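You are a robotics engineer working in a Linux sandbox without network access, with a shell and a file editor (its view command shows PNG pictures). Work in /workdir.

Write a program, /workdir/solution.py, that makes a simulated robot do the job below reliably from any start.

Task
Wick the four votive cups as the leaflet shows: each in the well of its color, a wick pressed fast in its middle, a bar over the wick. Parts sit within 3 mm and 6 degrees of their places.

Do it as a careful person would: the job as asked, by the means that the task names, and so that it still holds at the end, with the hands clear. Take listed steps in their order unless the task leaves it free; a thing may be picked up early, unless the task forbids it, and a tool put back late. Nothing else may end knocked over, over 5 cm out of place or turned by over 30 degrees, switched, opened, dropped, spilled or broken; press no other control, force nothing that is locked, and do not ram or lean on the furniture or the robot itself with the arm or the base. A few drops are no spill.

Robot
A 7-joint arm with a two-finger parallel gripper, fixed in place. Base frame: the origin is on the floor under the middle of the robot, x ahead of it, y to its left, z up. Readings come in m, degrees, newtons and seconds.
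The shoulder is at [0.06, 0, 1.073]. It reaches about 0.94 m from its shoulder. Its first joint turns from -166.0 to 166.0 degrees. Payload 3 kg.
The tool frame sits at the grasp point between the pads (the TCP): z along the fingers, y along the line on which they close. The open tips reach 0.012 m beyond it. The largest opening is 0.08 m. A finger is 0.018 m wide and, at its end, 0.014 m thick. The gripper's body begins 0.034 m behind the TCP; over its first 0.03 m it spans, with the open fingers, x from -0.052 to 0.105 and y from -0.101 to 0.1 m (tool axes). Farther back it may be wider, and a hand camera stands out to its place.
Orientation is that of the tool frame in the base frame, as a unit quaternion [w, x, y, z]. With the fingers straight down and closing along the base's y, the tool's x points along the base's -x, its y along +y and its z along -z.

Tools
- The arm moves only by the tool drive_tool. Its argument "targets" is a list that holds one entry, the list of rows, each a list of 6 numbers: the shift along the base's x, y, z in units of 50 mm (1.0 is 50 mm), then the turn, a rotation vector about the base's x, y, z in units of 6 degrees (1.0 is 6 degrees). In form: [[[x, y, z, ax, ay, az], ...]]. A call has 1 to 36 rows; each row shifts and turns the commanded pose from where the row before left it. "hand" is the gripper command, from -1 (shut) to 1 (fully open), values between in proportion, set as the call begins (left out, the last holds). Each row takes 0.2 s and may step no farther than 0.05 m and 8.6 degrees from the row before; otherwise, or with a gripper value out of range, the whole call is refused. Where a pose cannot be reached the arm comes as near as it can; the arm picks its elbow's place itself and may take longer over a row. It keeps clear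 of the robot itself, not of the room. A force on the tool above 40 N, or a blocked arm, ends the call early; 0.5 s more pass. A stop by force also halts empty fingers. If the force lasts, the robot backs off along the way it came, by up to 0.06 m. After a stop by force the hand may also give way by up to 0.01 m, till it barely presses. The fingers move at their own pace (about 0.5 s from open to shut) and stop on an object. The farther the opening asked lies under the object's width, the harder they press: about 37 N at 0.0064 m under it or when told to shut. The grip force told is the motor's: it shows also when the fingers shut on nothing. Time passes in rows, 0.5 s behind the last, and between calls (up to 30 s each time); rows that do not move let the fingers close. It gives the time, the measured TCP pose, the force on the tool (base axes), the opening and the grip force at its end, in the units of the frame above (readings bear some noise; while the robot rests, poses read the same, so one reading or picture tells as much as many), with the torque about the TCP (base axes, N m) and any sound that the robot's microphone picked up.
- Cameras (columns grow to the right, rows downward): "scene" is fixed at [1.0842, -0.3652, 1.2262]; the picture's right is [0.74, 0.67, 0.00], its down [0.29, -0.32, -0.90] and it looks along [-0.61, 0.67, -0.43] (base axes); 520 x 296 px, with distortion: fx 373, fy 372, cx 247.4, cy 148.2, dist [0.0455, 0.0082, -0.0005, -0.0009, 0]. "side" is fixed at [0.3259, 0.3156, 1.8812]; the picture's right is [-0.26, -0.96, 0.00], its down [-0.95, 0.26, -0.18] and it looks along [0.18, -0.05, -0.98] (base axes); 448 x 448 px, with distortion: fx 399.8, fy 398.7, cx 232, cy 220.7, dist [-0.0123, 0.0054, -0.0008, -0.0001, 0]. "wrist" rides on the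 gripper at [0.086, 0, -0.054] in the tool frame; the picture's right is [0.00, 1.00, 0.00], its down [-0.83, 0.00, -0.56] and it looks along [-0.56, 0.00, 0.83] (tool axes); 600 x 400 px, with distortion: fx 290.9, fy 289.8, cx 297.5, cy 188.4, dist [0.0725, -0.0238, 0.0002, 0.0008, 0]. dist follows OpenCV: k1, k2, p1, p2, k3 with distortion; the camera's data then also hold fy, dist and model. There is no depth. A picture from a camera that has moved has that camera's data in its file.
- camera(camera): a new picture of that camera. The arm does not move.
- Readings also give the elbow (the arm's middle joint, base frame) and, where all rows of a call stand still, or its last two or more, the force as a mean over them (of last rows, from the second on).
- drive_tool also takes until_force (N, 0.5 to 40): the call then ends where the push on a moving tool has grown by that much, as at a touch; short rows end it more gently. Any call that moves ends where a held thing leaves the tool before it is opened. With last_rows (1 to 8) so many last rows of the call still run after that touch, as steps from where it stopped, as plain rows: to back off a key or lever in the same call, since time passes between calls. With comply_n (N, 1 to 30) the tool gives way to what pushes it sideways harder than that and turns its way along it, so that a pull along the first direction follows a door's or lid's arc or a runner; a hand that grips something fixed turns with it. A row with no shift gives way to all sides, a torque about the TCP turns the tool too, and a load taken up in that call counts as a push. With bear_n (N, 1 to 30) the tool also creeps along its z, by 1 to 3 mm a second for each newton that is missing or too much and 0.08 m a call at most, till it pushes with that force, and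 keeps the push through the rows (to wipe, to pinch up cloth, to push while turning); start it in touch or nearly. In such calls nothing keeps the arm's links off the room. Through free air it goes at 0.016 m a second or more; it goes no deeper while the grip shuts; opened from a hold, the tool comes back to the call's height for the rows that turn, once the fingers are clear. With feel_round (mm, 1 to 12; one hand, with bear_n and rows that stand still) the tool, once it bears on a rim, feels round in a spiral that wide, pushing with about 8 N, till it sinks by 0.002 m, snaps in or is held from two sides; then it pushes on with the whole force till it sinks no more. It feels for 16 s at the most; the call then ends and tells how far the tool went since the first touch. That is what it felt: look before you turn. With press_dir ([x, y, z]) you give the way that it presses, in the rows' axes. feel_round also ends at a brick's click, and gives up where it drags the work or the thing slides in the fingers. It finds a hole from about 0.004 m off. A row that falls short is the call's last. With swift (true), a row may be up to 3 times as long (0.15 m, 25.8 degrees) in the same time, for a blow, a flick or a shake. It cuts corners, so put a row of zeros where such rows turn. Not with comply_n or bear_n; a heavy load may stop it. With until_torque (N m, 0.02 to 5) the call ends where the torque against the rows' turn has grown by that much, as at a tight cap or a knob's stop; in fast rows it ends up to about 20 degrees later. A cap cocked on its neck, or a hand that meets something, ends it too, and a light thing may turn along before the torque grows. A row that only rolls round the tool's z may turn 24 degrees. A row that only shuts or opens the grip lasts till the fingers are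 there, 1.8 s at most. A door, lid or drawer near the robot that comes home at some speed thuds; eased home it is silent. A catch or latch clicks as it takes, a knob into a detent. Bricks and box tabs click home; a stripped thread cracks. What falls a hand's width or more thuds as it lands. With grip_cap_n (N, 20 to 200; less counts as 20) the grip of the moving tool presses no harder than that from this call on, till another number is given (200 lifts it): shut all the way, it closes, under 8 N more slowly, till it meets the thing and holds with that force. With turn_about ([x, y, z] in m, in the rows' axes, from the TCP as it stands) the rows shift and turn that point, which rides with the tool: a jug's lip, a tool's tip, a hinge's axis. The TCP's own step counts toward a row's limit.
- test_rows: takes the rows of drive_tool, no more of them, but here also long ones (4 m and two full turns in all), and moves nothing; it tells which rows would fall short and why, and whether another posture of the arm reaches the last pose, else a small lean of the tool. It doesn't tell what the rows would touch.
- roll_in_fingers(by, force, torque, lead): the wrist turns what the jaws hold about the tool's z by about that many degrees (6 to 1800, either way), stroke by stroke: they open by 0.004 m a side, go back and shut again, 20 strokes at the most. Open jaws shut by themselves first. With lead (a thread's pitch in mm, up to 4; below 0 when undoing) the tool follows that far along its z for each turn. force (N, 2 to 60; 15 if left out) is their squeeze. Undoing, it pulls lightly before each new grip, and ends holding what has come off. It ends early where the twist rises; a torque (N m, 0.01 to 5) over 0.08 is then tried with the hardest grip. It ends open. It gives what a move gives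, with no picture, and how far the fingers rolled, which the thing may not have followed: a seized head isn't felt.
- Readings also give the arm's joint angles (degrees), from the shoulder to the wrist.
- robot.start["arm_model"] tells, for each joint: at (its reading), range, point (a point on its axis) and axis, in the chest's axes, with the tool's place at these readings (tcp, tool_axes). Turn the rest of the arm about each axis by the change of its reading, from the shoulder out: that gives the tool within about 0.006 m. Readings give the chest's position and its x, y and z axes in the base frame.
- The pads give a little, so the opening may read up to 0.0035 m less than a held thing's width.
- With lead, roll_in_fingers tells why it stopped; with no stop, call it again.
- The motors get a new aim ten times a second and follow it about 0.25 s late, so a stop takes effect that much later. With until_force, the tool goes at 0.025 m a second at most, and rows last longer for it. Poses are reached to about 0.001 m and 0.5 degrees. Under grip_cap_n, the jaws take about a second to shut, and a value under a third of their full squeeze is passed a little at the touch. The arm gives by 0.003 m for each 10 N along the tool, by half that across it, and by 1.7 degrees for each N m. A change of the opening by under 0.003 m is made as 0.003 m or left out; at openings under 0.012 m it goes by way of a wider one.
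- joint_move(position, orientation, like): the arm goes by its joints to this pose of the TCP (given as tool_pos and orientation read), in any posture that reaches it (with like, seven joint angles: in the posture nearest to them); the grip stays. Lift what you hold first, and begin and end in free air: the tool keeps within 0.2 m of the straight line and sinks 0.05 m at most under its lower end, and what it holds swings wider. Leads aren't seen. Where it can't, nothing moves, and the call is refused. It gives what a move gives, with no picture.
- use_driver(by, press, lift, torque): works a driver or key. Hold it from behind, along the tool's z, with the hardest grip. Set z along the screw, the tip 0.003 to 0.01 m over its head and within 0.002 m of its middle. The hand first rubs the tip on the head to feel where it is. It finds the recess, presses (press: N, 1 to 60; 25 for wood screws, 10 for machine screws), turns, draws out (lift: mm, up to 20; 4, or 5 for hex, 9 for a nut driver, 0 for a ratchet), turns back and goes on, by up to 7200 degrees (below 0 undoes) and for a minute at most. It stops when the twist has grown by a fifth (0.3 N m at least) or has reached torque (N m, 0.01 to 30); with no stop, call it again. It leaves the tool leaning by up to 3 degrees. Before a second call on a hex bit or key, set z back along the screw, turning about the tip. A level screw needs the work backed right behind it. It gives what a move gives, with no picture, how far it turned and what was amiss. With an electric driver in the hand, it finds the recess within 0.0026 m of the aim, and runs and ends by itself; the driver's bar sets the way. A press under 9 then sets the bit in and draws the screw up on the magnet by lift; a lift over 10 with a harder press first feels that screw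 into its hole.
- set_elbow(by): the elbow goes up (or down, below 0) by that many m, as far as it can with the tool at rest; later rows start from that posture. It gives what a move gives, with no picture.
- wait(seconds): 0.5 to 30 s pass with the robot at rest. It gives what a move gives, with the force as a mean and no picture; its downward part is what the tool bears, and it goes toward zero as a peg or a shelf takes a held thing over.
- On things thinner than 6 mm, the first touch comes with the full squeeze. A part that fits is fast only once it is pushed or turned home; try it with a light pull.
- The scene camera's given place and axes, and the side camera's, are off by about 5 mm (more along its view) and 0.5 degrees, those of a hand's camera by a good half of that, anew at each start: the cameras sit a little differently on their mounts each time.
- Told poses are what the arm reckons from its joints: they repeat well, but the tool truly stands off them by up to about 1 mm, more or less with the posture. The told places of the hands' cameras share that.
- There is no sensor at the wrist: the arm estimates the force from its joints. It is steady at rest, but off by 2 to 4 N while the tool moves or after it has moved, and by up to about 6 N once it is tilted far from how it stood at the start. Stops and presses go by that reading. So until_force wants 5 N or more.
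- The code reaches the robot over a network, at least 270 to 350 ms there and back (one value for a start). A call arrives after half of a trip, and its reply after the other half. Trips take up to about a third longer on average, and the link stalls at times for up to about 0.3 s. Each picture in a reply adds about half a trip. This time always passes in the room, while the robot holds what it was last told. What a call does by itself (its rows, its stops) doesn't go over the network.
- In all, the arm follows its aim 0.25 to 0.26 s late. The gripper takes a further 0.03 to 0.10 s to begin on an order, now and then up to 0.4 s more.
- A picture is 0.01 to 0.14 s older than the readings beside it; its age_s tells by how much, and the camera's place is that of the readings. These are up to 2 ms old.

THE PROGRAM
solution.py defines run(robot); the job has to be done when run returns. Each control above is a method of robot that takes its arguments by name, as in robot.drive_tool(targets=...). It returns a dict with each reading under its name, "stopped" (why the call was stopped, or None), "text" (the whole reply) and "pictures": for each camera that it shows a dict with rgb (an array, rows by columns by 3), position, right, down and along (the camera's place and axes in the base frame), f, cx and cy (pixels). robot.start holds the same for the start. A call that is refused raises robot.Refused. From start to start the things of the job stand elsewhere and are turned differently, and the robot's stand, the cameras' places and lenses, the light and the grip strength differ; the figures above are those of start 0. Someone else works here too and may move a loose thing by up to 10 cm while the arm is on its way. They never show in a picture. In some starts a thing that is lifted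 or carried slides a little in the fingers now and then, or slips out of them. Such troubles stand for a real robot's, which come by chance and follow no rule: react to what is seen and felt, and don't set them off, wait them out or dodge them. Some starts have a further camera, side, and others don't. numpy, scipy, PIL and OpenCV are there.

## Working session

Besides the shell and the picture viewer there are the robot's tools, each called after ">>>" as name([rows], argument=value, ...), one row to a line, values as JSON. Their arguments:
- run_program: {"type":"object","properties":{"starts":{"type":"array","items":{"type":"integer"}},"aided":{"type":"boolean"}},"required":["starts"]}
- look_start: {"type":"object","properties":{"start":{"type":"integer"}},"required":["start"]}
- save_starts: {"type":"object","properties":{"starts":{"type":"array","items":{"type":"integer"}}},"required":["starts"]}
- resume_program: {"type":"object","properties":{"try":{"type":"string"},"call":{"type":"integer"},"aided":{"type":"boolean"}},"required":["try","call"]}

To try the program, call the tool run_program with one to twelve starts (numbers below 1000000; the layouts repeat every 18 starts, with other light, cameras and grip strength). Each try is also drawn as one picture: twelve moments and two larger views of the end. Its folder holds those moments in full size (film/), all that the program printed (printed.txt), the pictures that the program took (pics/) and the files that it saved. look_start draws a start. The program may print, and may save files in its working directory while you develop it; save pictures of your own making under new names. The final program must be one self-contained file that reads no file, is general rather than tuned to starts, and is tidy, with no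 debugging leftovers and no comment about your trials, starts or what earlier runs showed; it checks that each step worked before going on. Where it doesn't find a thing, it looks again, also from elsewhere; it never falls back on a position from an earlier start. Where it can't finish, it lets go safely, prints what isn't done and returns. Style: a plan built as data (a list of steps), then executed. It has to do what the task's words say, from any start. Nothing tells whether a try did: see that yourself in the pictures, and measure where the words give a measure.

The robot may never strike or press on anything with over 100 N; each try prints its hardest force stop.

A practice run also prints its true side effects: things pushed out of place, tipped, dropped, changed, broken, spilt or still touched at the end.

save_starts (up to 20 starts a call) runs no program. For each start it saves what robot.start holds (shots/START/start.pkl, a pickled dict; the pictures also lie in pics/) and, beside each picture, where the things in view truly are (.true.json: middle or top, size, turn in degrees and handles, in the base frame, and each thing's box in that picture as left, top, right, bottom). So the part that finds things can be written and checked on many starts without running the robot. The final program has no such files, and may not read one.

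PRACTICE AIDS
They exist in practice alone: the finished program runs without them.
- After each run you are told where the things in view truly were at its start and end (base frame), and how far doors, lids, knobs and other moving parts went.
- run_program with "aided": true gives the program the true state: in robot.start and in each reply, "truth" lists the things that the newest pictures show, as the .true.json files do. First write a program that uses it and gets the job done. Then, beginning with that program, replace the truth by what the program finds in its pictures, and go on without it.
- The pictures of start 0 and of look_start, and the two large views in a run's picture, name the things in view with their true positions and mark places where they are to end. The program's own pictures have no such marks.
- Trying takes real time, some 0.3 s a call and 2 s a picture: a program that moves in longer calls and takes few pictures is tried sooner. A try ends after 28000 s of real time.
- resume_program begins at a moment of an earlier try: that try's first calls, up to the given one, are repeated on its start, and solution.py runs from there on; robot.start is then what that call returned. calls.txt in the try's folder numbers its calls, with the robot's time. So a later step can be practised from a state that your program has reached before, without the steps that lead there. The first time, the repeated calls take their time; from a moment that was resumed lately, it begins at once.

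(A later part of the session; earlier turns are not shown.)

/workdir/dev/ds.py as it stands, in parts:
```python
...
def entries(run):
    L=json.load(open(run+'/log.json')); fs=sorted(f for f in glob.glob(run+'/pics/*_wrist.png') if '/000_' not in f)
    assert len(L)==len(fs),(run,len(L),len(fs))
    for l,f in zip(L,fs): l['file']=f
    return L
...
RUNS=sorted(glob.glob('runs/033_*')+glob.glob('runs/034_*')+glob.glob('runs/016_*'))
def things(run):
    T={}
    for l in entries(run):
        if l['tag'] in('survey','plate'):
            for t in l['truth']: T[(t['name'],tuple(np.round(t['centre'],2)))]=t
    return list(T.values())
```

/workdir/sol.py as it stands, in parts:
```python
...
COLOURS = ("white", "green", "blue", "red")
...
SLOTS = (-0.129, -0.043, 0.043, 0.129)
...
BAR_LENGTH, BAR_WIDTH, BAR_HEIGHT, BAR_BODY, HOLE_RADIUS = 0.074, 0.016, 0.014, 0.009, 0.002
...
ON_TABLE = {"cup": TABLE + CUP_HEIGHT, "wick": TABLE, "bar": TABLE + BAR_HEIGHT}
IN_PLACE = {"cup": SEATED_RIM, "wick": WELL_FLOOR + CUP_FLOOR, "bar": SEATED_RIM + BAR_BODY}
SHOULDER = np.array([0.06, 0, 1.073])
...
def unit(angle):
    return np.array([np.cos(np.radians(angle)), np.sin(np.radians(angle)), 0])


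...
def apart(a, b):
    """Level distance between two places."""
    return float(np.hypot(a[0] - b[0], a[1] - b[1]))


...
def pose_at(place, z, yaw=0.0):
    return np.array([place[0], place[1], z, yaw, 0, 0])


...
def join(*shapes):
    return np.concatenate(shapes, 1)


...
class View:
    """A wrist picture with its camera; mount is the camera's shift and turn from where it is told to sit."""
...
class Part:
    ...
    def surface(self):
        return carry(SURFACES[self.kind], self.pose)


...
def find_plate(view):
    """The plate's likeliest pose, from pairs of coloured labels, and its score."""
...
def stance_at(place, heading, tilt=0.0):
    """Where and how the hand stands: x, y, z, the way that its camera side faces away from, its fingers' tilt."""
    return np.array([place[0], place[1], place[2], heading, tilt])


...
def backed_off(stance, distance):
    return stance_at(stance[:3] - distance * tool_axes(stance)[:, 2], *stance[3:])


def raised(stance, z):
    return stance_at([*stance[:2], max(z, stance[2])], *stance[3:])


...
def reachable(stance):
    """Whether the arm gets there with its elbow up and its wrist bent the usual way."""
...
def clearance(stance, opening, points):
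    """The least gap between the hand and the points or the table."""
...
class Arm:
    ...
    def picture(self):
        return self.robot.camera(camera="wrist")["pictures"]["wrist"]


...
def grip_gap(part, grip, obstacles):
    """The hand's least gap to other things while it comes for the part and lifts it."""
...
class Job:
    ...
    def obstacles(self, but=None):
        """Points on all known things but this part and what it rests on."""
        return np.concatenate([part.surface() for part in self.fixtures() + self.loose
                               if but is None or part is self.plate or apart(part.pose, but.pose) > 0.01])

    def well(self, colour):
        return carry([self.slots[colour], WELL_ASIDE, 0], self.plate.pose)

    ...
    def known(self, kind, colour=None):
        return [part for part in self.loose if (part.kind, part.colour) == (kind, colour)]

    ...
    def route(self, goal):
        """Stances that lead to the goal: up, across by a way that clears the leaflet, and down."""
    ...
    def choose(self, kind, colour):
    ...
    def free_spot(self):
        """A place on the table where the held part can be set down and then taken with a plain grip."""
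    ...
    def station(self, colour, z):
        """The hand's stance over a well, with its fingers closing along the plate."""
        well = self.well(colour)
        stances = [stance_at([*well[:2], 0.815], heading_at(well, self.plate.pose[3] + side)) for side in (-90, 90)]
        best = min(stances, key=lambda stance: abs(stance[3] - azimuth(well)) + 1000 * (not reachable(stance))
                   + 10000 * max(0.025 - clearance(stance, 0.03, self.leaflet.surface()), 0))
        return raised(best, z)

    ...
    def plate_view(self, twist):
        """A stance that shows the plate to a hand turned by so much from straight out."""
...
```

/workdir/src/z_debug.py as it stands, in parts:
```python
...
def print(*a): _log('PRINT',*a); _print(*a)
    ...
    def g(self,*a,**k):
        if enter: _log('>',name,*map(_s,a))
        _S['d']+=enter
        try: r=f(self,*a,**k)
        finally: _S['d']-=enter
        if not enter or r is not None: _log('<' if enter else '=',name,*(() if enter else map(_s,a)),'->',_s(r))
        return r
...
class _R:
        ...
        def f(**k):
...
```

```bash
cd /workdir && sed -n 420,813p src/b_job.py; cat src/z_debug.py; cat dev/build.sh
```

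```text
                    if other.kind == "cup" and apart(other.pose, view.place) < apart(part.pose, view.place) - 0.01]
        pose, quality = measure(part.kind, view.without(*in_front), part.pose, LYING[part.kind])
        if quality > GOOD_FIT:
            part.pose[[0, 1, 3]], part.seen_from = pose[[0, 1, 3]], float(np.linalg.norm(pose[:3] - view.place))
        return quality > GOOD_FIT

    def approach(self, part, grip):
        """Bring the open fingers round the part, looking on the way. Tells whether it is between them."""
        self.travel(backed_off(grip.stance(part), LOOK_DISTANCE), grip.opening)
        view = self.look()
        self.take_stock(view)
        if part not in self.loose:
            return False
        if not self.confirm(part, view):
            part.misses += 1
            if part.misses > 3:
                self.loose.remove(part)
            return False
        part.misses, part.score = 0, max(part.score, 0.8)
        if grip_gap(part, grip, self.obstacles(part)) < LEAST_GAP:
            return False
        between = self.arm.follow(sweep(self.arm.stance, backed_off(grip.stance(part), LAST_LOOK_DISTANCE), 0.015))
        between = between and self.confirm(part, self.look())
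        if between:
            self.arm.shift(level(backed_off(grip.stance(part), LAST_LOOK_DISTANCE)[:3] - self.arm.place))
            between = self.arm.ease(grip.stance(part)[:3] - self.arm.place) and self.confirm(part, self.look())
        if between and apart(grip.stance(part), self.arm.place) < 0.0025:
            return True
        self.back_away(grip.stance(part))
        return False

    def back_away(self, stance):
        fingers = tool_axes(stance)[:, 2]
        self.arm.shift(((stance[:3] - self.arm.place) @ fingers - LOOK_DISTANCE) * fingers, 0.015)

    def pick_up(self, part, grip):
        """Close on the part and lift it. Tells whether it is held."""
        self.arm.grip(0)
        if not grip.width / 2 < self.arm.opening < grip.width + 0.003:
            self.arm.grip(grip.opening)
            self.back_away(grip.stance(part))
            return False
        self.loose.remove(part)
        self.held, self.held_grip = part, grip
        self.arm.shift(0.02 * UP, 0.007, rest=0)
        self.check_hold()
        return True

    def free_spot(self):
        """A place on the table where the held part can be set down and then taken with a plain grip."""
        part, grip, obstacles = self.held, self.held_grip, self.obstacles()
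        table = Delaunay(np.r_[self.table_marks, self.plate.surface()][:, :2])
        spots = np.array([around(radius, angle, 0) for radius in np.arange(0.45, 0.73, 0.03) for angle in range(-30, 131, 3)])
        spots = [spot for spot in spots[table.find_simplex(spots[:, :2]) >= 0]
                 if np.linalg.norm(obstacles[:, :2] - spot[:2], axis=1).min() > 0.06]
        spots.sort(key=lambda spot: apart(spot, part.pose) + 3 * min(apart(spot, mark) for mark in self.table_marks))
        for margin in (0.03, EASY_GAP):
            for spot in spots:
                for twist in (0, 30, -30, 60, -60, 90, -90):
                    yaw = part.pose[3] + azimuth(spot) - azimuth(part.pose) + twist
                    laid = Part(part.kind, pose_at(spot, ON_TABLE[part.kind], yaw), 0.9, part.colour)
                    if grip_gap(laid, grip, obstacles) < min(margin, clearance(grip.stance(laid), None, laid.surface()) - 0.001):
                        continue
                    if best_grip(laid, obstacles, plain_only=True)[1] < 6:
                        return laid
        raise Setback("there is no free place on the table")

    def set_down(self):
        """Put the held part on a free place of the table and leave it there."""
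        laid, grip = self.free_spot(), self.held_grip
        stance = grip.stance(laid)
        self.travel(raised(stance, stance[2] + 0.02))
        self.arm.ease(stance[:3] + 0.001 * UP - self.arm.place)
        self.held = None
        self.arm.grip(grip.opening)
        self.back_away(stance)
        laid.pose[3] = {"bar": stance[3] + 90 * (grip.width == BAR_LENGTH)}.get(laid.kind, 0)
        self.loose.append(laid)

    def fetch(self, kind, colour=None):
        """End up holding such a part with a plain grip."""
        for _ in range(12):
            if self.held and self.held_grip.plain and (self.held.kind, self.held.colour) == (kind, colour):
                return
            if self.held:
                self.set_down()
            part, grip = self.choose(kind, colour)
            if self.approach(part, grip):
                self.pick_up(part, grip)
        raise Setback(f"no {kind} could be picked up")

    # Working over a well

    def station(self, colour, z):
        """The hand's stance over a well, with its fingers closing along the plate."""
        well = self.well(colour)
        stances = [stance_at([*well[:2], 0.815], heading_at(well, self.plate.pose[3] + side)) for side in (-90, 90)]
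        best = min(stances, key=lambda stance: abs(stance[3] - azimuth(well)) + 1000 * (not reachable(stance))
                   + 10000 * max(0.025 - clearance(stance, 0.03, self.leaflet.surface()), 0))
        return raised(best, z)

    def hover(self, colour, z):
        """Go over a well and make sure of the plate; gives the view from there."""
        for _ in range(3):
            view = self.look_from(self.station(colour, z))
            if not self.track_plate(view.without(*self.hidden())):
                self.find_plate_again()
            elif apart(self.well(colour), self.arm.place) < 0.004:
                return view
        raise Setback("the plate does not stay put")

    def measure_held(self, view):
        """Where the held part truly is; it may have slid or swung in the fingers."""
        kind, spread, search, leans = HELD[self.held.kind]
        pose, quality = max((measure(kind, view, self.held_pose() + [0, 0, 0, 0, 0, lean], spread, search) for lean in leans),
                            key=lambda found: found[1])
        if quality < GOOD_FIT:
            self.arm.rise(CRUISE)
            self.check_hold()
            kind = self.held.kind
            self.set_down()
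            raise Setback(f"the {kind} does not sit right in the fingers")
        return pose

    def measure_rim(self, colour, view, spread=LYING["cup"], search=(0.003, 0.003, 0)):
        pose, quality = measure("rim", view, pose_at(self.well(colour), SEATED_RIM), spread, search)
        if quality < GOOD_FIT:
            raise Setback(f"the {colour} cup does not show in its well")
        return pose

    def line_up(self, miss_in, tolerance):
        """Get the held part upright and over its aim; miss_in(view, held pose) tells what is left to go."""
        for _ in range(5):
            view = self.look()
            pose = self.measure_held(view)
            miss = level(miss_in(view.without(carry(SURFACES[self.held.kind], pose)), pose))
            righting = np.degrees(np.cross(axes_of(pose)[:, 2], UP))
            if self.held.kind != "wick" and np.linalg.norm(righting) > 1.3:
                self.arm.drive([(np.zeros(3), righting)])
                continue
            if np.linalg.norm(miss) > tolerance / 2:
                self.arm.shift(miss, 0.004)
            if np.linalg.norm(miss) < tolerance:
                break
        return pose

    def let_go(self, colour):
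        part, self.held = self.held, None
        self.arm.grip(RELEASE[part.kind])
        part.pose = pose_at(self.well(colour), IN_PLACE[part.kind], self.arm.stance[3] * (part.kind == "bar"))
        self.placed[colour][part.kind] = part

    def stand_clear(self):
        self.arm.shift(0.03 * UP, 0.006, rest=0)

    def check_seat(self, kind, colour):
        """Make sure that a cup or a bar sits as it should; if not, it counts as loose again. Gives the view."""
        if self.held:
            self.set_down()
        part, above = self.placed[colour][kind], list(self.placed[colour].values())
        wanted = pose_at(self.well(colour), IN_PLACE[kind], wrap(self.plate.pose[3] + 90, part.pose[3], 180))
        for z in (0.885, 0.87):
            view = self.hover(colour, z)
            wanted[:2] = self.well(colour)[:2]
            seen = view.without(*[other.surface() for other in above if other.kind == "bar" and other is not part])
            pose, quality = measure(kind, seen, wanted, SEATED[kind], (0.003, 0.003, 0))
            off = np.abs(pose - wanted)
            if quality > GOOD_FIT and np.all(off < [0.0025, 0.0025, 0.003, 5, 3, 3]):
                return view
        del self.placed[colour][kind]
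        pose, quality = measure(kind, seen, wanted + [0, 0, 0.006, 0, 0, 0], FREE, (0.012, 0.012, 0.006))
        if quality > GOOD_FIT:
            part.pose, part.score, part.misses = pose, 1.0, 0
            self.loose.append(part)
        raise Setback(f"the {kind} does not sit in its place")

    # The steps

    def survey(self):
        """Find the plate, the leaflet and the parts, and how the camera truly sits."""
        scene = self.arm.robot.start["pictures"]["scene"]
        eye, along = np.array(scene["position"]), np.array(scene["along"])
        middle = azimuth(eye + along * (TABLE - eye[2]) / along[2])
        views, angles = [], []

        def look_round(wanted):
            wanted = [angle for angle in np.clip(wanted, -125, 125) if all(abs(angle - done) > 9 for done in angles)]
            while wanted:
                angle = min(wanted[0], wanted[-1], key=lambda end: abs(end - azimuth(self.arm.place)))
                wanted = [other for other in wanted if abs(other - angle) > 9]
                views.append(self.look_from(stance_at(around(0.56, angle, 1.06), angle, -22)))
                angles.append(angle)

        for width in (20, 50, 110):
            look_round(middle + np.arange(-width, width + 1, 20))
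            plate, score = max(map(find_plate, views), key=lambda found: found[1])
            if score > 0.45:
                break
        else:
            raise Setback("the plate is not to be seen")
        look_round(azimuth(plate) + np.arange(-45, 46, 18))
        leaflet, score = find_leaflet(views, plate)
        if score < 0.5:
            raise Setback("the leaflet is not to be seen")
        self.plate, self.leaflet = Part("plate", plate), Part("leaflet", leaflet)

        views += [self.look_from(self.plate_view(twist)) for twist in (175, 90, 0, -90)]
        whole = [view for view in views if view.shows(posed(PLATE_EDGES, plate)[0]).mean() > 0.5]
        self.mount, self.plate.pose, quality = calibrate(whole, plate)
        for view in views:
            view.remount(self.mount)
        self.slots = read_labels(views, self.plate.pose)
        if quality < 0.6 or len(self.slots) < len(COLOURS):
            raise Setback("the plate's wells and labels cannot be made out")
        self.leaflet.pose = fit(lambda pose: [(view, posed(LEAFLET_EDGES, pose), 0) for view in views], leaflet,
                                [0.006, 0.006, 0, 1, 0, 0], (7, 5, 4, 3, 2, 2))[0] - np.r_[0.004 * unit(leaflet[3] + 90), 0, 0, 0]
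        for view in views:
            self.take_stock(view)
        self.search(self.arm.place)
        self.table_marks = np.array([part.pose[:3] for part in self.loose if part.score > 0.75])

    def plate_view(self, twist):
        """A stance that shows the plate to a hand turned by so much from straight out."""
        outward = azimuth(self.plate.pose)
        for inward in np.arange(0.04, 0.3, 0.02):
            for tilt in (-34, -20, -10, 0) if twist > 135 else (-20, -10, 0):
                axes = tool_axes([0, 0, 0, outward + twist, tilt])
                place = self.plate.pose[:3] - inward * unit(outward) - axes @ (CAMERA_PLACE + 0.26 * CAMERA_AXES[:, 2])
                stance = raised(stance_at(place, outward + twist, tilt), 0.93)
                if reachable(stance) and clearance(stance, 0.08, self.leaflet.surface()) > 0.04:
                    return stance
        raise Setback("there is no room to look at the plate")

    def seat_cup(self, colour):
        def miss_in(view, cup):
            self.track_plate(view)
            return self.well(colour) - carry([0, 0, -CUP_HEIGHT], cup)

        if "cup" not in self.placed[colour]:
            self.fetch("cup", colour)
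            self.hover(colour, 0.88)
            self.arm.shift(self.well(colour) + (0.014 + CUP_HEIGHT + GRIP_HEIGHT["cup"]) * UP - self.arm.place, 0.015)
            self.check_hold()
            cup = self.line_up(miss_in, 0.0008)
            seated = self.arm.place[2] + SEATED_RIM - cup[2]
            self.arm.ease((seated - 0.001 - self.arm.place[2]) * UP)
            if self.arm.place[2] > seated + 0.003:
                self.arm.feel_in(10, 4)
            self.check_hold()
            if self.arm.place[2] > seated + 0.003:
                raise Setback("the cup does not go into its well")
            self.let_go(colour)
            self.stand_clear()
        self.check_seat("cup", colour)

    def fix_wick(self, colour):
        if "wick" in self.placed[colour]:
            if self.held:
                self.set_down()
            self.hover(colour, 0.885)
            self.wick_offset(colour)
            self.travel(self.station(colour, 0.855), RELEASE["wick"])
        else:
            self.fetch("wick")
            self.hover(colour, 0.89)
            wick = self.line_up(lambda view, wick: self.measure_rim(colour, view)[:3] - wick[:3], 0.0012)
            self.arm.shift((IN_PLACE["wick"] + 0.016 - wick[2]) * UP, 0.01)
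            self.arm.ease(-0.013 * UP)
            self.let_go(colour)
        if not any(self.press_and_pull(colour, depth) for depth in PRESS_DEPTHS):
            self.press(colour, PRESS_DEPTHS[0])
            print(f"The wick in the {colour} cup is pressed home, but did not stand the trial pull.")
        self.arm.grip(RELEASE["wick"])
        self.stand_clear()
        self.hover(colour, 0.885)
        self.wick_offset(colour)
        self.pressed.add(colour)

    def press(self, colour, depth):
        """Take the wick that stands between the open fingers and press it down. Gives the rim's height as seen."""
        self.arm.shift(level(self.well(colour)) + (IN_PLACE["wick"] + GRIP_HEIGHT["wick"]) * UP - self.arm.place)
        self.arm.grip(0)
        if self.arm.opening < WICK_WIDTH / 2:
            raise Setback("the wick is not between the fingers")
        rim = self.measure_rim(colour, self.look(), MOVABLE)
        self.arm.shift(-depth * UP, 0.0002, rest=2)
        return rim[2]

    def press_and_pull(self, colour, depth):
        """Tells whether the cup comes along at a light pull after the press. If not, the wick is set in afresh."""
        rim = self.press(colour, depth)
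        for lift in (depth + 0.0025, 0.0025):
            self.arm.shift(lift * UP, 0.0005)
            if self.measure_rim(colour, self.look(), MOVABLE, (0.001, 0.001, 0.007))[2] - rim > 0.0013:
                return True
        self.arm.shift(0.017 * UP, 0.005, rest=0)
        self.arm.shift(-0.018 * UP, 0.004)
        self.arm.grip(RELEASE["wick"])
        return False

    def wick_offset(self, colour):
        """Where the standing wick's upper end is, from its cup's middle, as seen from either side."""
        station, views, rims = self.station(colour, 0.872), [], []
        for side in (-1, 1):
            self.arm.shift(station[:3] + side * 0.04 * unit(station[3] + 90) - self.arm.place, 0.02)
            views.append(self.look().without(*self.hidden()))
            rims.append(self.measure_rim(colour, views[-1]))

        def model(offset):
            foot = (IN_PLACE["wick"] - SEATED_RIM) * UP
            return [(view, posed(ROD, np.r_[rim[:3] + foot, 0, 0, 0] + offset), WICK_WIDTH) for view, rim in zip(views, rims)]

        offset, quality = fit(model, np.zeros(6), [0.001, 0.001, 0, 0, 1.5, 1.5], (6, 4, 3, 2, 1.5, 1.5))
        if quality < GOOD_FIT:
            raise Setback(f"no wick stands upright in the {colour} cup")
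        return level(carry([0, 0, WICK_HEIGHT - 0.015], offset))

    def lay_bar(self, colour):
        if "bar" not in self.placed[colour]:
            if colour not in self.pressed:
                self.fix_wick(colour)
            self.fetch("bar")
            self.hover(colour, 0.885)
            offset = self.wick_offset(colour)
            self.arm.shift(self.station(colour, 0.872)[:3] - self.arm.place, 0.02, rest=0)
            self.arm.shift(-0.011 * UP, 0.006)
            self.check_hold()
            bar = self.line_up(lambda view, bar: self.measure_rim(colour, view)[:3] + offset - carry([0, 0, -0.007], bar), 0.0005)
            seated = self.arm.place[2] + IN_PLACE["bar"] - bar[2]
            self.arm.ease((seated - self.arm.place[2]) * UP)
            self.check_hold()
            if self.arm.place[2] > seated + 0.002:
                self.pressed.discard(colour)
                raise Setback("the bar does not go down onto the cup")
            self.let_go(colour)
            self.stand_clear()
        view = self.check_seat("bar", colour)
        if fit(lambda pose: [(view, posed(ROD_END, pose), WICK_WIDTH)], self.placed[colour]["wick"].pose,
               [0.001, 0.001, 0, 0, 0, 0])[1] < GOOD_FIT:
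            raise Setback("the wick does not show above the bar")

    def review(self, colour):
        """A last look at a finished cup; a bar that has been moved meanwhile is laid again."""
        self.lay_bar(colour)
        self.check_seat("cup", colour)

    def withdraw(self):
        if self.held:
            self.set_down()
        self.arm.rise(CRUISE)
        angle = azimuth(self.arm.place)
        self.travel(stance_at(around(0.5, angle, 1.05), angle, -10), 0.08)

    def break_off(self):
        """After a setback: let go of anything that is not being carried, and get clear."""
        if not self.held and self.arm.opening < RELEASE["wick"] / 2:
            self.arm.grip(RELEASE["bar"])
        self.arm.rise(CRUISE)


# ------------------------------------------------------------------------------------------------------------ the plan

@dataclass
class Step:
    name: str
    action: object
    arguments: tuple = ()
    needs: tuple = ()


PLAN = [
    Step("survey of the table", Job.survey),
    *[Step(f"{c} cup", Job.seat_cup, (c,), ("survey of the table",)) for c in COLOURS],
    *[Step(f"wick in the {c} cup", Job.fix_wick, (c,), (f"{c} cup",)) for c in COLOURS],
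    *[Step(f"bar on the {c} cup", Job.lay_bar, (c,), (f"wick in the {c} cup",)) for c in COLOURS],
    *[Step(f"last look at the {c} cup", Job.review, (c,), (f"bar on the {c} cup",)) for c in COLOURS[::-1]],
    Step("withdrawal of the hand", Job.withdraw),
]
ATTEMPTS = 4


def run(robot):
    job, done = Job(robot), set()
    for step in PLAN:
        for _ in range(ATTEMPTS * done.issuperset(step.needs)):
            try:
                step.action(job, *step.arguments)
                done.add(step.name)
                break
            except (Setback, robot.Refused) as setback:
                print(f"{step.name}: {setback}")
                job.break_off()
    undone = [step.name for step in PLAN if step.name not in done]
    print("Not done: " + ", ".join(undone) if undone else "All four cups are wicked.")


# ---- dev logging
import functools as _ft, json as _json, time as _time, traceback as _tb
np.set_printoptions(precision=4,suppress=True,linewidth=200)
_f=open('out.txt','w'); _S={'t':0,'n':0,'truth':None,'d':0}; _L=[]; _A=[]
def _log(*a): _f.write('%6.1f #%d '%(_S['t'],_S['n'])+'  '*_S['d']+' '.join(map(str,a))+'\n'); _f.flush()
_print=print
def print(*a): _log('PRINT',*a); _print(*a)
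def _s(x):
    if isinstance(x,Part): return f'<{x.kind} {x.colour or ""} {np.round(x.pose[:4],4)} s{x.score:.2f} m{x.misses}>'
    if isinstance(x,Grip): return f'<g {x.turned} t{x.tilt} a{x.along} w{x.width}>'
    if isinstance(x,np.ndarray): return str(np.round(x,4)) if x.size<10 else 'arr'
    if isinstance(x,(tuple,list)): return '('+','.join(map(_s,x))+')' if len(x)<8 else 'list'
    if isinstance(x,(float,np.floating)): return '%.4f'%x
    return str(x) if isinstance(x,(str,int,bool,np.bool_,type(None))) else ''
def _wrap(cls,name,enter=False):
    f=getattr(cls,name)
    @_ft.wraps(f)
    def g(self,*a,**k):
        if enter: _log('>',name,*map(_s,a))
        _S['d']+=enter
        try: r=f(self,*a,**k)
        finally: _S['d']-=enter
        if not enter or r is not None: _log('<' if enter else '=',name,*(() if enter else map(_s,a)),'->',_s(r))
        return r
    setattr(cls,name,g)
for _n in('survey','seat_cup','fix_wick','lay_bar','search','find_plate_again','set_down','approach','check_seat','press_and_pull','line_up','wick_offset'): _wrap(Job,_n,True)
for _n in('pick_up','free_spot'): _wrap(Job,_n)
_wrap(Arm,'regroup'); _wrap(Arm,'feel_in')
for _st in PLAN: _st.action=getattr(Job,_st.action.__name__)
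def _near(kind,p):
    ts=[t for t in _S['truth'] or [] if kind.split()[-1].replace('rim','cup') in t['name']]
    if not ts: return ''
    t=min(ts,key=lambda t:apart(t['centre'],p)); z=t['foot_top_z'][kind!='wick']
    return 'err %s tilt %s'%(np.round((p[:3]-[*t['centre'][:2],z])*1000,1),t['tilt'])
_measure=measure
def measure(kind,view,guess,spread,*a):
    p,q=_measure(kind,view,guess,spread,*a); _log('m',kind,'q%.2f'%q,'d',np.round((p-guess)*[1e3,1e3,1e3,1,1,1],1),'tool',np.round((p[:3]-view.tool)@view.tool_axes*1000,1) if apart(p,view.tool)<0.05 else '',_near(kind,p)); return p,q
_cal=calibrate
def calibrate(v,p):
    r=_cal(v,p); _log('calibrate',len(v),_s(r)); _json.dump(r[0].tolist(),open('mount.json','w')); return r
_ts=Job.take_stock
def _take(self,view):
    b=set(map(id,self.loose)); old=list(self.loose); _ts(self,view)
    new=[p for p in self.loose if id(p) not in b]; gone=[p for p in old if p not in self.loose]
    if new or gone: _log('stock +',*map(_s,new),'-',*map(_s,gone))
Job.take_stock=_take
class _R:
    def __init__(s,r): s.r=r; s.start=r.start; s.Refused=r.Refused; s.last=r.start
    def __getattr__(s,n):
        def f(**k):
            l=getattr(s.r,n)(**k); _S['n']+=1; _S['t']=l.get('time_s',_S['t'])
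            if 'truth' in l and n=='camera': _S['truth']=l['truth']
            if n=='camera': _L.append(dict(tag='x',n=_S['n'],truth=l.get('truth'),**{q:s.last[q] for q in('time_s','tool_pos','orientation','opening','joint angles')})); _json.dump(_L,open('log.json','w'))
            elif 'tool_pos' in l: s.last=l
            if n=='drive_tool':
                _S['aim']=_S.get('aim',np.array(s.start['tool_pos']))+0.05*np.sum(k['targets'][0],0)[:3]; e=np.array(l['tool_pos'])-_S['aim']
                _A.append([_S['n'],*np.round(e*1000,1),*np.round(50*np.sum(k['targets'][0],0)[:3],1),len(k['targets'][0]),int(bool(l['stopped']) or 'short' in l['text']),l['force'][2]])
            if l.get('stopped') or n=='joint_move' or 'short' in l.get('text',''): _S['aim']=np.array(l['tool_pos'])
            odd=[x for x in l.get('text','').split('\n') if any(w in x for w in('heard','short','left','leav'))]
            if l.get('stopped') or odd: _log('STOP',l.get('stopped'),odd,l.get('tool_pos'),l.get('force'),l.get('opening'),l.get('joint angles'))
            return l
        return f
_run=run
def run(robot):
    try: _run(_R(robot))
    except Exception: _log(_tb.format_exc()); _print(_tb.format_exc()[-600:])
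    _log('end'); _json.dump(np.array(_A).tolist(),open('aim.json','w'))
#!/bin/sh
cd /workdir; cat src/a_vision.py src/b_job.py > sol.py
if [ "$1" = final ]; then cp sol.py solution.py; else cat sol.py src/z_debug.py $2 > solution.py; fi
python3 -c "import ast;ast.parse(open('/workdir/solution.py').read())"
```

```bash
cd /workdir && cat dev/ds.py; cat dev/t9.py; cat dev/head.py; cat dev/exp7.py; ls; nproc
```

```text
import json,glob,numpy as np,cv2
def entries(run):
    L=json.load(open(run+'/log.json')); fs=sorted(f for f in glob.glob(run+'/pics/*_wrist.png') if '/000_' not in f)
    assert len(L)==len(fs),(run,len(L),len(fs))
    for l,f in zip(L,fs): l['file']=f
    return L
def picture(f):
    d=json.load(open(f.replace('.png','.json'))); d['rgb']=cv2.imread(f)[...,::-1].copy(); return d
RUNS=sorted(glob.glob('runs/033_*')+glob.glob('runs/034_*')+glob.glob('runs/016_*'))
def things(run):
    T={}
    for l in entries(run):
        if l['tag'] in('survey','plate'):
            for t in l['truth']: T[(t['name'],tuple(np.round(t['centre'],2)))]=t
    return list(T.values())
import sys,time,pickle; sys.path[:0]=['dev','src']
from ds import *; from a_vision import *
from multiprocessing import Pool
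cv2.setNumThreads(1)
np.set_printoptions(precision=2,suppress=True,linewidth=200)
M=pickle.load(open('dev/mounts.pkl','rb'))
def one(r):
    E=[l for l in entries(r) if l['tag'] in('survey','plate')]; V=[View(picture(l['file']),np.zeros(6),l['opening']) for l in E]
    S=[v for v,l in zip(V,E) if l['tag']=='survey']; P=[v for v,l in zip(V,E) if l['tag']=='plate']
    t=time.time(); pl,s=max((find_plate(v) for v in S),key=lambda f:f[1]); t1=time.time()
    lf,ls=find_leaflet(S,pl); t2=time.time()
    use=[v for v in V if v.shows(posed(PLATE_EDGES,pl)[0]).mean()>0.5]
    m,pl,q=calibrate(use,pl); t3=time.time()
    for v in V: v.remount(m)
    lf2,lq=fit(lambda p:[(v,posed(LEAFLET_EDGES,p),0) for v in S],lf,[.006,.006,0,1,0,0],(7,5,4,3,2,2))
    T=things(r); tl=[t for t in T if 'leaf' in t['name']][0]; lp=np.array([*(np.array(tl['centre'])-0.0965*unit(tl['yaw']+90))[:2],0.74,tl['yaw']])
    out=[r[-2:],round(s,2),len(use),round(q,2),(m-M[r][:6])*[1e3,1e3,1e3,1,1,1],''.join(k[0] for k in read_labels(V,pl)),'leaf',round(ls,2),round(lq,2),(lf2[:3]-lp[:3])@turn([0,0,lp[3]])*1000,round(lf2[3]-lp[3],1),np.array([t1-t,t2-t1,t3-t2])]
    cnt={}; fp=[]; t=time.time()
    for v in V:
        for p in find_cups(v)+find_wicks(v)+find_bars(v):
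            tt=min(T,key=lambda t:apart(t['centre'],p.pose))
            if apart(tt['centre'],p.pose)<0.008 and p.kind in tt['name'] and (p.colour or '') in tt['name']: cnt.setdefault(p.kind,{}).setdefault(id(tt),[]).append(apart(tt['centre'],p.pose))
            else: fp.append((p.kind,p.colour,round(p.score,2),tt['name'][:8],round(apart(tt['centre'],p.pose),3)))
    print(*out,'\n    ',{k:[len(x) for x in v.values()] for k,v in cnt.items()},'maxerr %.1f'%(1000*max(max(x) for v in cnt.values() for x in v.values())),fp,round((time.time()-t)/len(V),2),flush=True)
Pool(2).map(one,RUNS)
import numpy as np, json
from scipy.spatial.transform import Rotation as Rot
SH=np.array([0.06,0,1.073])
def frame(h,t): return (Rot.from_euler('ZY',[h,-t],degrees=True).as_matrix())@np.diag([-1.,1,-1])
def polar(p): return np.hypot(p[0]-SH[0],p[1]), np.degrees(np.arctan2(p[1],p[0]-SH[0]))
def cart(r,az,z): return np.array([SH[0]+r*np.cos(np.radians(az)),r*np.sin(np.radians(az)),z])
def unit(h): return np.array([np.cos(np.radians(h)),np.sin(np.radians(h)),0])
class Arm:
    def __init__(s,robot):
        s.r=robot; s.last=robot.start; s.p=np.array(s.last['tool_pos']); q=s.last['orientation']; R=Rot.from_quat(q[1:]+q[:1]).as_matrix(); s.h=np.degrees(np.arctan2(-R[1,0],-R[0,0])); s.t=0.; s.log=[]; s.go(s.p); s.last=robot.drive_tool(targets=[[[0,0,0,*(Rot.from_matrix(frame(s.h,0)@R.T).as_rotvec(degrees=True)/6)]]])
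    def go(s,p,h=None,t=None,step=0.045,hold=1,**kw):
        h=s.h if h is None else h; t=s.t if t is None else t; p=np.array(p,float)
        a=np.array([*polar(s.p),s.p[2],s.h,s.t]); b=np.array([*polar(p),p[2],h,t])
        n=int(max(1,np.ceil(np.linalg.norm(p-s.p)*1.1/step),np.ceil(np.hypot(h-s.h,t-s.t)/8)))
        Q=[a+(b-a)*i/n for i in range(n+1)]; rows=[]
        for u,v in zip(Q,Q[1:]):
            rows.append(list((cart(*v[:3])-cart(*u[:3]))/0.05)+list(Rot.from_matrix(frame(*v[3:])@frame(*u[3:]).T).as_rotvec(degrees=True)/6))
        rows+=[[0]*6]*hold
        while rows:
            s.last=s.r.drive_tool(targets=[rows[:36]],**kw); rows=rows[36:]
        m=np.array(s.last['tool_pos']); s.h,s.t=h,t
        if s.last['stopped']: 
            s.p=np.array([p[0],p[1],m[2]]) if 'until_force' in kw else m
            if 'as much as was asked' not in s.last['stopped']: print('STOP',s.last['time_s'],s.last['stopped'])
        else: s.p=p if np.linalg.norm(m-p)<0.003 or kw.get('press') else m
        if 'heard' in s.last['text']: print('HEARD',s.last['time_s'],[x for x in s.last['text'].split('\n') if 'heard' in x])
        return s.last
    def up(s,z): s.go([s.p[0],s.p[1],z],step=0.03)
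    def pic(s,tag):
        l={**s.last,**s.r.camera(camera='wrist')}
        s.log.append(dict(tag=tag,**{k:l[k] for k in('time_s','tool_pos','orientation','opening','joint angles','truth')}))
        json.dump(s.log,open('log.json','w'))
        return l
def near(l,name,p):
    ts=[t for t in l['truth'] if name in t['name']]
    ts.sort(key=lambda t:np.linalg.norm(np.array(t['centre'][:2])-p[:2]))
    return ts[0] if ts else None
def wrap(h,az,sym): return az+((h-az+sym/2)%sym-sym/2)

def probe(a,k,w):
    h=a.h
    a.go([w[0],w[1],0.90],h,0,hand=0.85); a.go([w[0],w[1],0.804],step=0.02); a.go(a.p,hand=-1,hold=3); a.up(0.90)
    p=cart(0.60,polar(w)[1],1.05)
    a.go(p); out=[]
    for t in (40,75,110):
        a.go(p,h,t); l=a.pic('tip'); c=near(l,k,a.p); wk=near(l,'wick',a.p); out.append((c['tilt'],wk and wk['tilt']))
        if wk is None or abs(wk['tilt']-c['tilt'])>8: break
    a.go(p,h,0); print('PROBE',k,out)
    a.go([w[0],w[1],0.90]); a.up(0.825); a.go([w[0],w[1],0.801],step=0.002,until_force=6); a.go(a.p,hand=0.8,hold=3); a.up(0.92)
def rel(a,d,n=1,hold=2,**kw):
    a.last=a.r.drive_tool(targets=[[list(np.array(d)/n/0.05)+[0,0,0]]*n+[[0]*6]*hold],**kw)
    a.p=a.p+d
def bring(a,p,w):
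    h=a.h
    a.go([p[0],p[1],0.92],h,0,hand=-0.3); a.go([p[0],p[1],0.807],step=0.02); a.go(a.p,hand=-1,hold=3); a.up(0.92)
    a.go([w[0],w[1],0.92]); a.up(0.885); l=a.pic('o'); d=np.array(near(l,'wick',a.p)['centre'])-l['tool_pos']; c=np.array(near(l,'cup',a.p)['centre'])
    a.go([*(c-d)[:2],0.836],step=0.015); return -d[2]+0.7955
def qprobe(a,k,w):
    h=a.h; w=np.array(near(a.pic('q'),k,np.array(w))['centre'])
    a.go([w[0],w[1],0.87],h,0,hand=0.85); a.go([w[0],w[1],0.804],step=0.02); a.go(a.p,hand=-1,hold=3); a.up(0.90)
    a.go([w[0],w[1],0.92],h,44); l=a.pic('tip'); c=near(l,k,a.p); wk=near(l,'wick',a.p); ok=abs(wk['tilt']-c['tilt'])<8
    a.go([w[0],w[1],0.90],h,0); a.up(0.825); l=a.pic('x'); d=np.array(near(l,k,a.p)['centre'])-l['tool_pos']
    a.go([*(w-d)[:2],0.815],step=0.004); a.go([*a.p[:2],0.795],step=0.002,until_force=5)
    if a.last['tool_pos'][2]>0.808: a.last=a.r.drive_tool(targets=[[[0]*6]*2],bear_n=8,feel_round=4); a.p=np.array(a.last['tool_pos'])
    a.go(a.p,hand=0.8,hold=3); a.up(0.87); l=a.pic('x')
    print('   PROBE',k,'BONDED' if ok else 'loose',near(l,k,a.p)['centre'],near(l,'wick',a.p)['centre'],near(l,'wick',a.p)['tilt'])
    return ok

def near(l,name,p):
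    ts=sorted((t for t in l['truth'] if name in t['name']),key=lambda t:apart(t['centre'],p)); return ts[0] if ts else None
def run(robot):
    a=Arm(robot); out=open('trials.txt','w'); c=np.array([*CUP,0]); Z=np.zeros(3)
    def rows(R,**kw):
        a.reading=robot.drive_tool(targets=[[list(np.array(r)/0.05)+[0,0,0] for r in R]],**kw); return a.reading
    def dz(mm,n): return [UP*mm/1000/n]*n
    def to(z,**k): a.shift(c+z*UP-a.place,0.004,**k)
    to(0.84); to(0.8265)
    for i in range(N):
        m=MODES[i%len(MODES)]; zg=0.842 if m=='tip' else 0.825
        a.grip(0.016); to(zg); a.drive([],rest=6,opening=0,grip_cap_n=20 if m=='cap20' else 200)
        rows([[0.003,0,0],[-0.006,0,0],[0.003,0,0],UP*0.01,UP*0.012,Z]); to(zg+0.005); to(zg+0.0015)
        if m!='nore': a.grip(0.016); to(zg); a.grip(0)
        else: to(zg)
        P=[a.place]; A=[a.axes]
        if m=='one': rows(dz(-2.5,1)+dz(0,1)+dz(5.5,2)+[Z]); f=[0,0,0]
        else:
            d={'hard':14}.get(m,2.5); n={'slow':25,'hard':28}.get(m,4)
            f=rows(dz(-d,n)+[Z]*2)['force']; P.append(a.place); A.append(a.axes)
            if m in('dwell','hard'): f=robot.wait(seconds=12)['force']
            if m=='reopen': rows(dz(d,4)); a.grip(0.016); a.grip(0); d=0
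            rows(dz(d+3,n)+[Z])
        P.append(a.place); A.append(a.axes)
        l=robot.camera(camera='wrist'); cp=near(l,'cup',c); w=near(l,'wick',c)
        out.write(json.dumps(dict(i=i,m=m,ok=int(cp['foot_top_z'][0]>0.7528),f=f,P=np.round((np.array(P)-c)*1000,1).tolist(),
            A=[np.round(Rotation.from_matrix(x@A[0].T).as_rotvec(degrees=True),2).tolist() for x in A[1:]],cup=cp['centre'],w=w['centre'],wt=w['tilt']))+'\n'); out.flush()
        to(zg+0.001)
    a.grip(0.02); a.rise(0.95); h=azimuth(a.place)
    a.follow(sweep(a.stance,stance_at(around(0.55,h,1.1),h+180,-5))); robot.camera(camera='wrist')
import json
CUP=(-0.1177,0.6622); MODES='base slow dwell hard one nore cap20 tip reopen'.split(); N=63
dev
pics
runs
shots
sol.py
solution.py
src
start0
2
```

```bash
cd /workdir && cat > dev/t11.py <<'EOF'
import sys,time; sys.path[:0]=['dev','.']
from ds import *; from sol import *
import sol
from multiprocessing import Pool
cv2.setNumThreads(1)
np.set_printoptions(precision=3,suppress=True,linewidth=200)
class FakeArm:
    stance=stance_at([0.45,0.1,1.0],10)
    @property
    def place(s): return s.stance[:3]
def one(r):
    T=things(r); out=[]
    class R: start={}
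    j=Job(R); j.arm=FakeArm()
    tl=[t for t in T if 'leaf' in t['name']][0]
    j.leaflet=Part('leaflet',pose_at(np.array(tl['centre'])-0.0965*unit(tl['yaw']+90),0.74,tl['yaw']))
    E=[l for l in entries(r) if l['tag'] in('survey',)]; V=[View(picture(l['file']),np.zeros(6),l['opening']) for l in E]
    pl,s=max((find_plate(v) for v in V),key=lambda f:f[1]); j.plate=Part('plate',pl); j.slots=dict(zip(COLOURS,SLOTS))
    for t in T:
        for k in('cup','wick','bar'):
            if k in t['name'] and not any(apart(t['centre'],p.pose)<0.01 for p in j.loose) and t['size'][2]<0.08 and max(t['size'])<0.09:
                j.loose.append(Part(k,pose_at(t['centre'],ON_TABLE[k],t['yaw']),1.0,next((c for c in COLOURS if c in t['name']),None)))
    j.table_marks=np.array([p.pose[:3] for p in j.loose])
    def go(g):
        way=j.route(g); bad=[i for i,s in enumerate(way) if not reachable(s)]
        gap=min(clearance(s,0.08,j.leaflet.surface()) for s in way)
        if bad or gap<0.02: out.append(f'[route bad {bad}/{len(way)} gap {gap:.3f} {g}]')
        j.arm.stance=g
    for tw in(175,90,0,-90): go(j.plate_view(tw))
    t0=time.time()
    for kind in('cup','wick','bar'):
        for c in COLOURS:
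            for it in range(4):
                try: p,g=j.choose(kind,c if kind=='cup' else None)
                except Exception as e: out.append(f'FAIL {kind} {e} {[(round(apart(p.pose,SHOULDER),3)) for p in j.known(kind,c if kind=="cup" else None)]}'); break
                gap=grip_gap(p,g,j.obstacles(p))
                if not g.plain or gap<0.012: out.append(f'{kind} r{apart(p.pose,SHOULDER):.2f} t{g.tilt} turn{g.turned} a{g.along} gap{gap*1000:.0f}')
                go(backed_off(g.stance(p),0.1)); j.arm.stance=g.stance(p); j.loose.remove(p)
                if g.plain: break
                j.held,j.held_grip=p,g
                try: laid=j.free_spot()
                except Exception as e: out.append(f'FAIL spot {e}'); j.held=None; break
                go(raised(g.stance(laid),g.stance(laid)[2]+0.02)); j.held=None; laid.pose[3]={"bar": g.stance(laid)[3] + 90 * (g.width == BAR_LENGTH)}.get(laid.kind, 0); j.loose.append(laid)
            go(j.station(c,0.885)); j.placed[c][kind]=Part(kind,pose_at(j.well(c),IN_PLACE[kind],j.arm.stance[3]))
    st=int(r.split('_')[-1].replace('start',''))
    print(st%18,len(j.table_marks),'%.0fs'%(time.time()-t0),'plate r%.2f'%apart(pl,SHOULDER),'; '.join(out),flush=True)
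Pool(2).map(one,RUNS)
EOF
sh dev/build.sh; python3 dev/t11.py
```

```text
2 12 0s plate r0.64 
1 12 1s plate r0.51 cup r0.81 t10 turn30 a0 gap39; bar r0.62 t0 turn180 a0 gap8
3 12 0s plate r0.71 bar r0.79 t0 turn0 a-0.012 gap53
2 12 0s plate r0.64 
0 12 1s plate r0.68 bar r0.62 t0 turn90 a0 gap40; bar r0.87 t-38 turn0 a0.012 gap14
4 12 2s plate r0.65 cup r0.63 t0 turn90 a0 gap8; bar r0.80 t-44 turn190 a-0.024 gap8; [route bad []/18 gap 0.020 [  0.412   0.584   0.779 176.438 -44.   ]]
5 12 1s plate r0.60 bar r0.87 t-38 turn270 a0 gap14
8 12 1s plate r0.60 cup r0.81 t-10 turn195 a0 gap19; wick r0.80 t10 turn135 a0 gap27; wick r0.80 t10 turn90 a0 gap18; wick r0.87 t30 turn90 a0 gap44
6 12 2s plate r0.62 wick r0.80 t10 turn105 a0 gap28; bar r0.65 t0 turn90 a0 gap14
9 12 1s plate r0.61 cup r0.80 t10 turn165 a0 gap42; bar r0.46 t0 turn0 a0 gap10
10 12 0s plate r0.52 cup r0.47 t0 turn120 a0 gap10
7 12 1s plate r0.62 cup r0.81 t10 turn225 a0 gap34; bar r0.77 t-20 turn-20 a0 gap17
11 12 1s plate r0.57 
14 12 1s plate r0.57 wick r0.80 t10 turn30 a0 gap68; wick r0.89 t38 turn75 a0 gap29; bar r0.63 t0 turn180 a0 gap9
12 12 0s plate r0.62 
13 12 1s plate r0.61 cup r0.83 t-10 turn180 a0 gap62; bar r0.58 t0 turn0 a0 gap5
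15 12 3s plate r0.61 wick r0.85 t20 turn45 a0 gap16; wick r0.86 t30 turn180 a0 gap31; bar r0.78 t-20 turn210 a-0.012 gap14
17 12 1s plate r0.72 wick r0.82 t10 turn90 a0 gap20; wick r0.85 t20 turn150 a0 gap14; wick r0.86 t-20 turn210 a0 gap35
16 12 0s plate r0.64 
```

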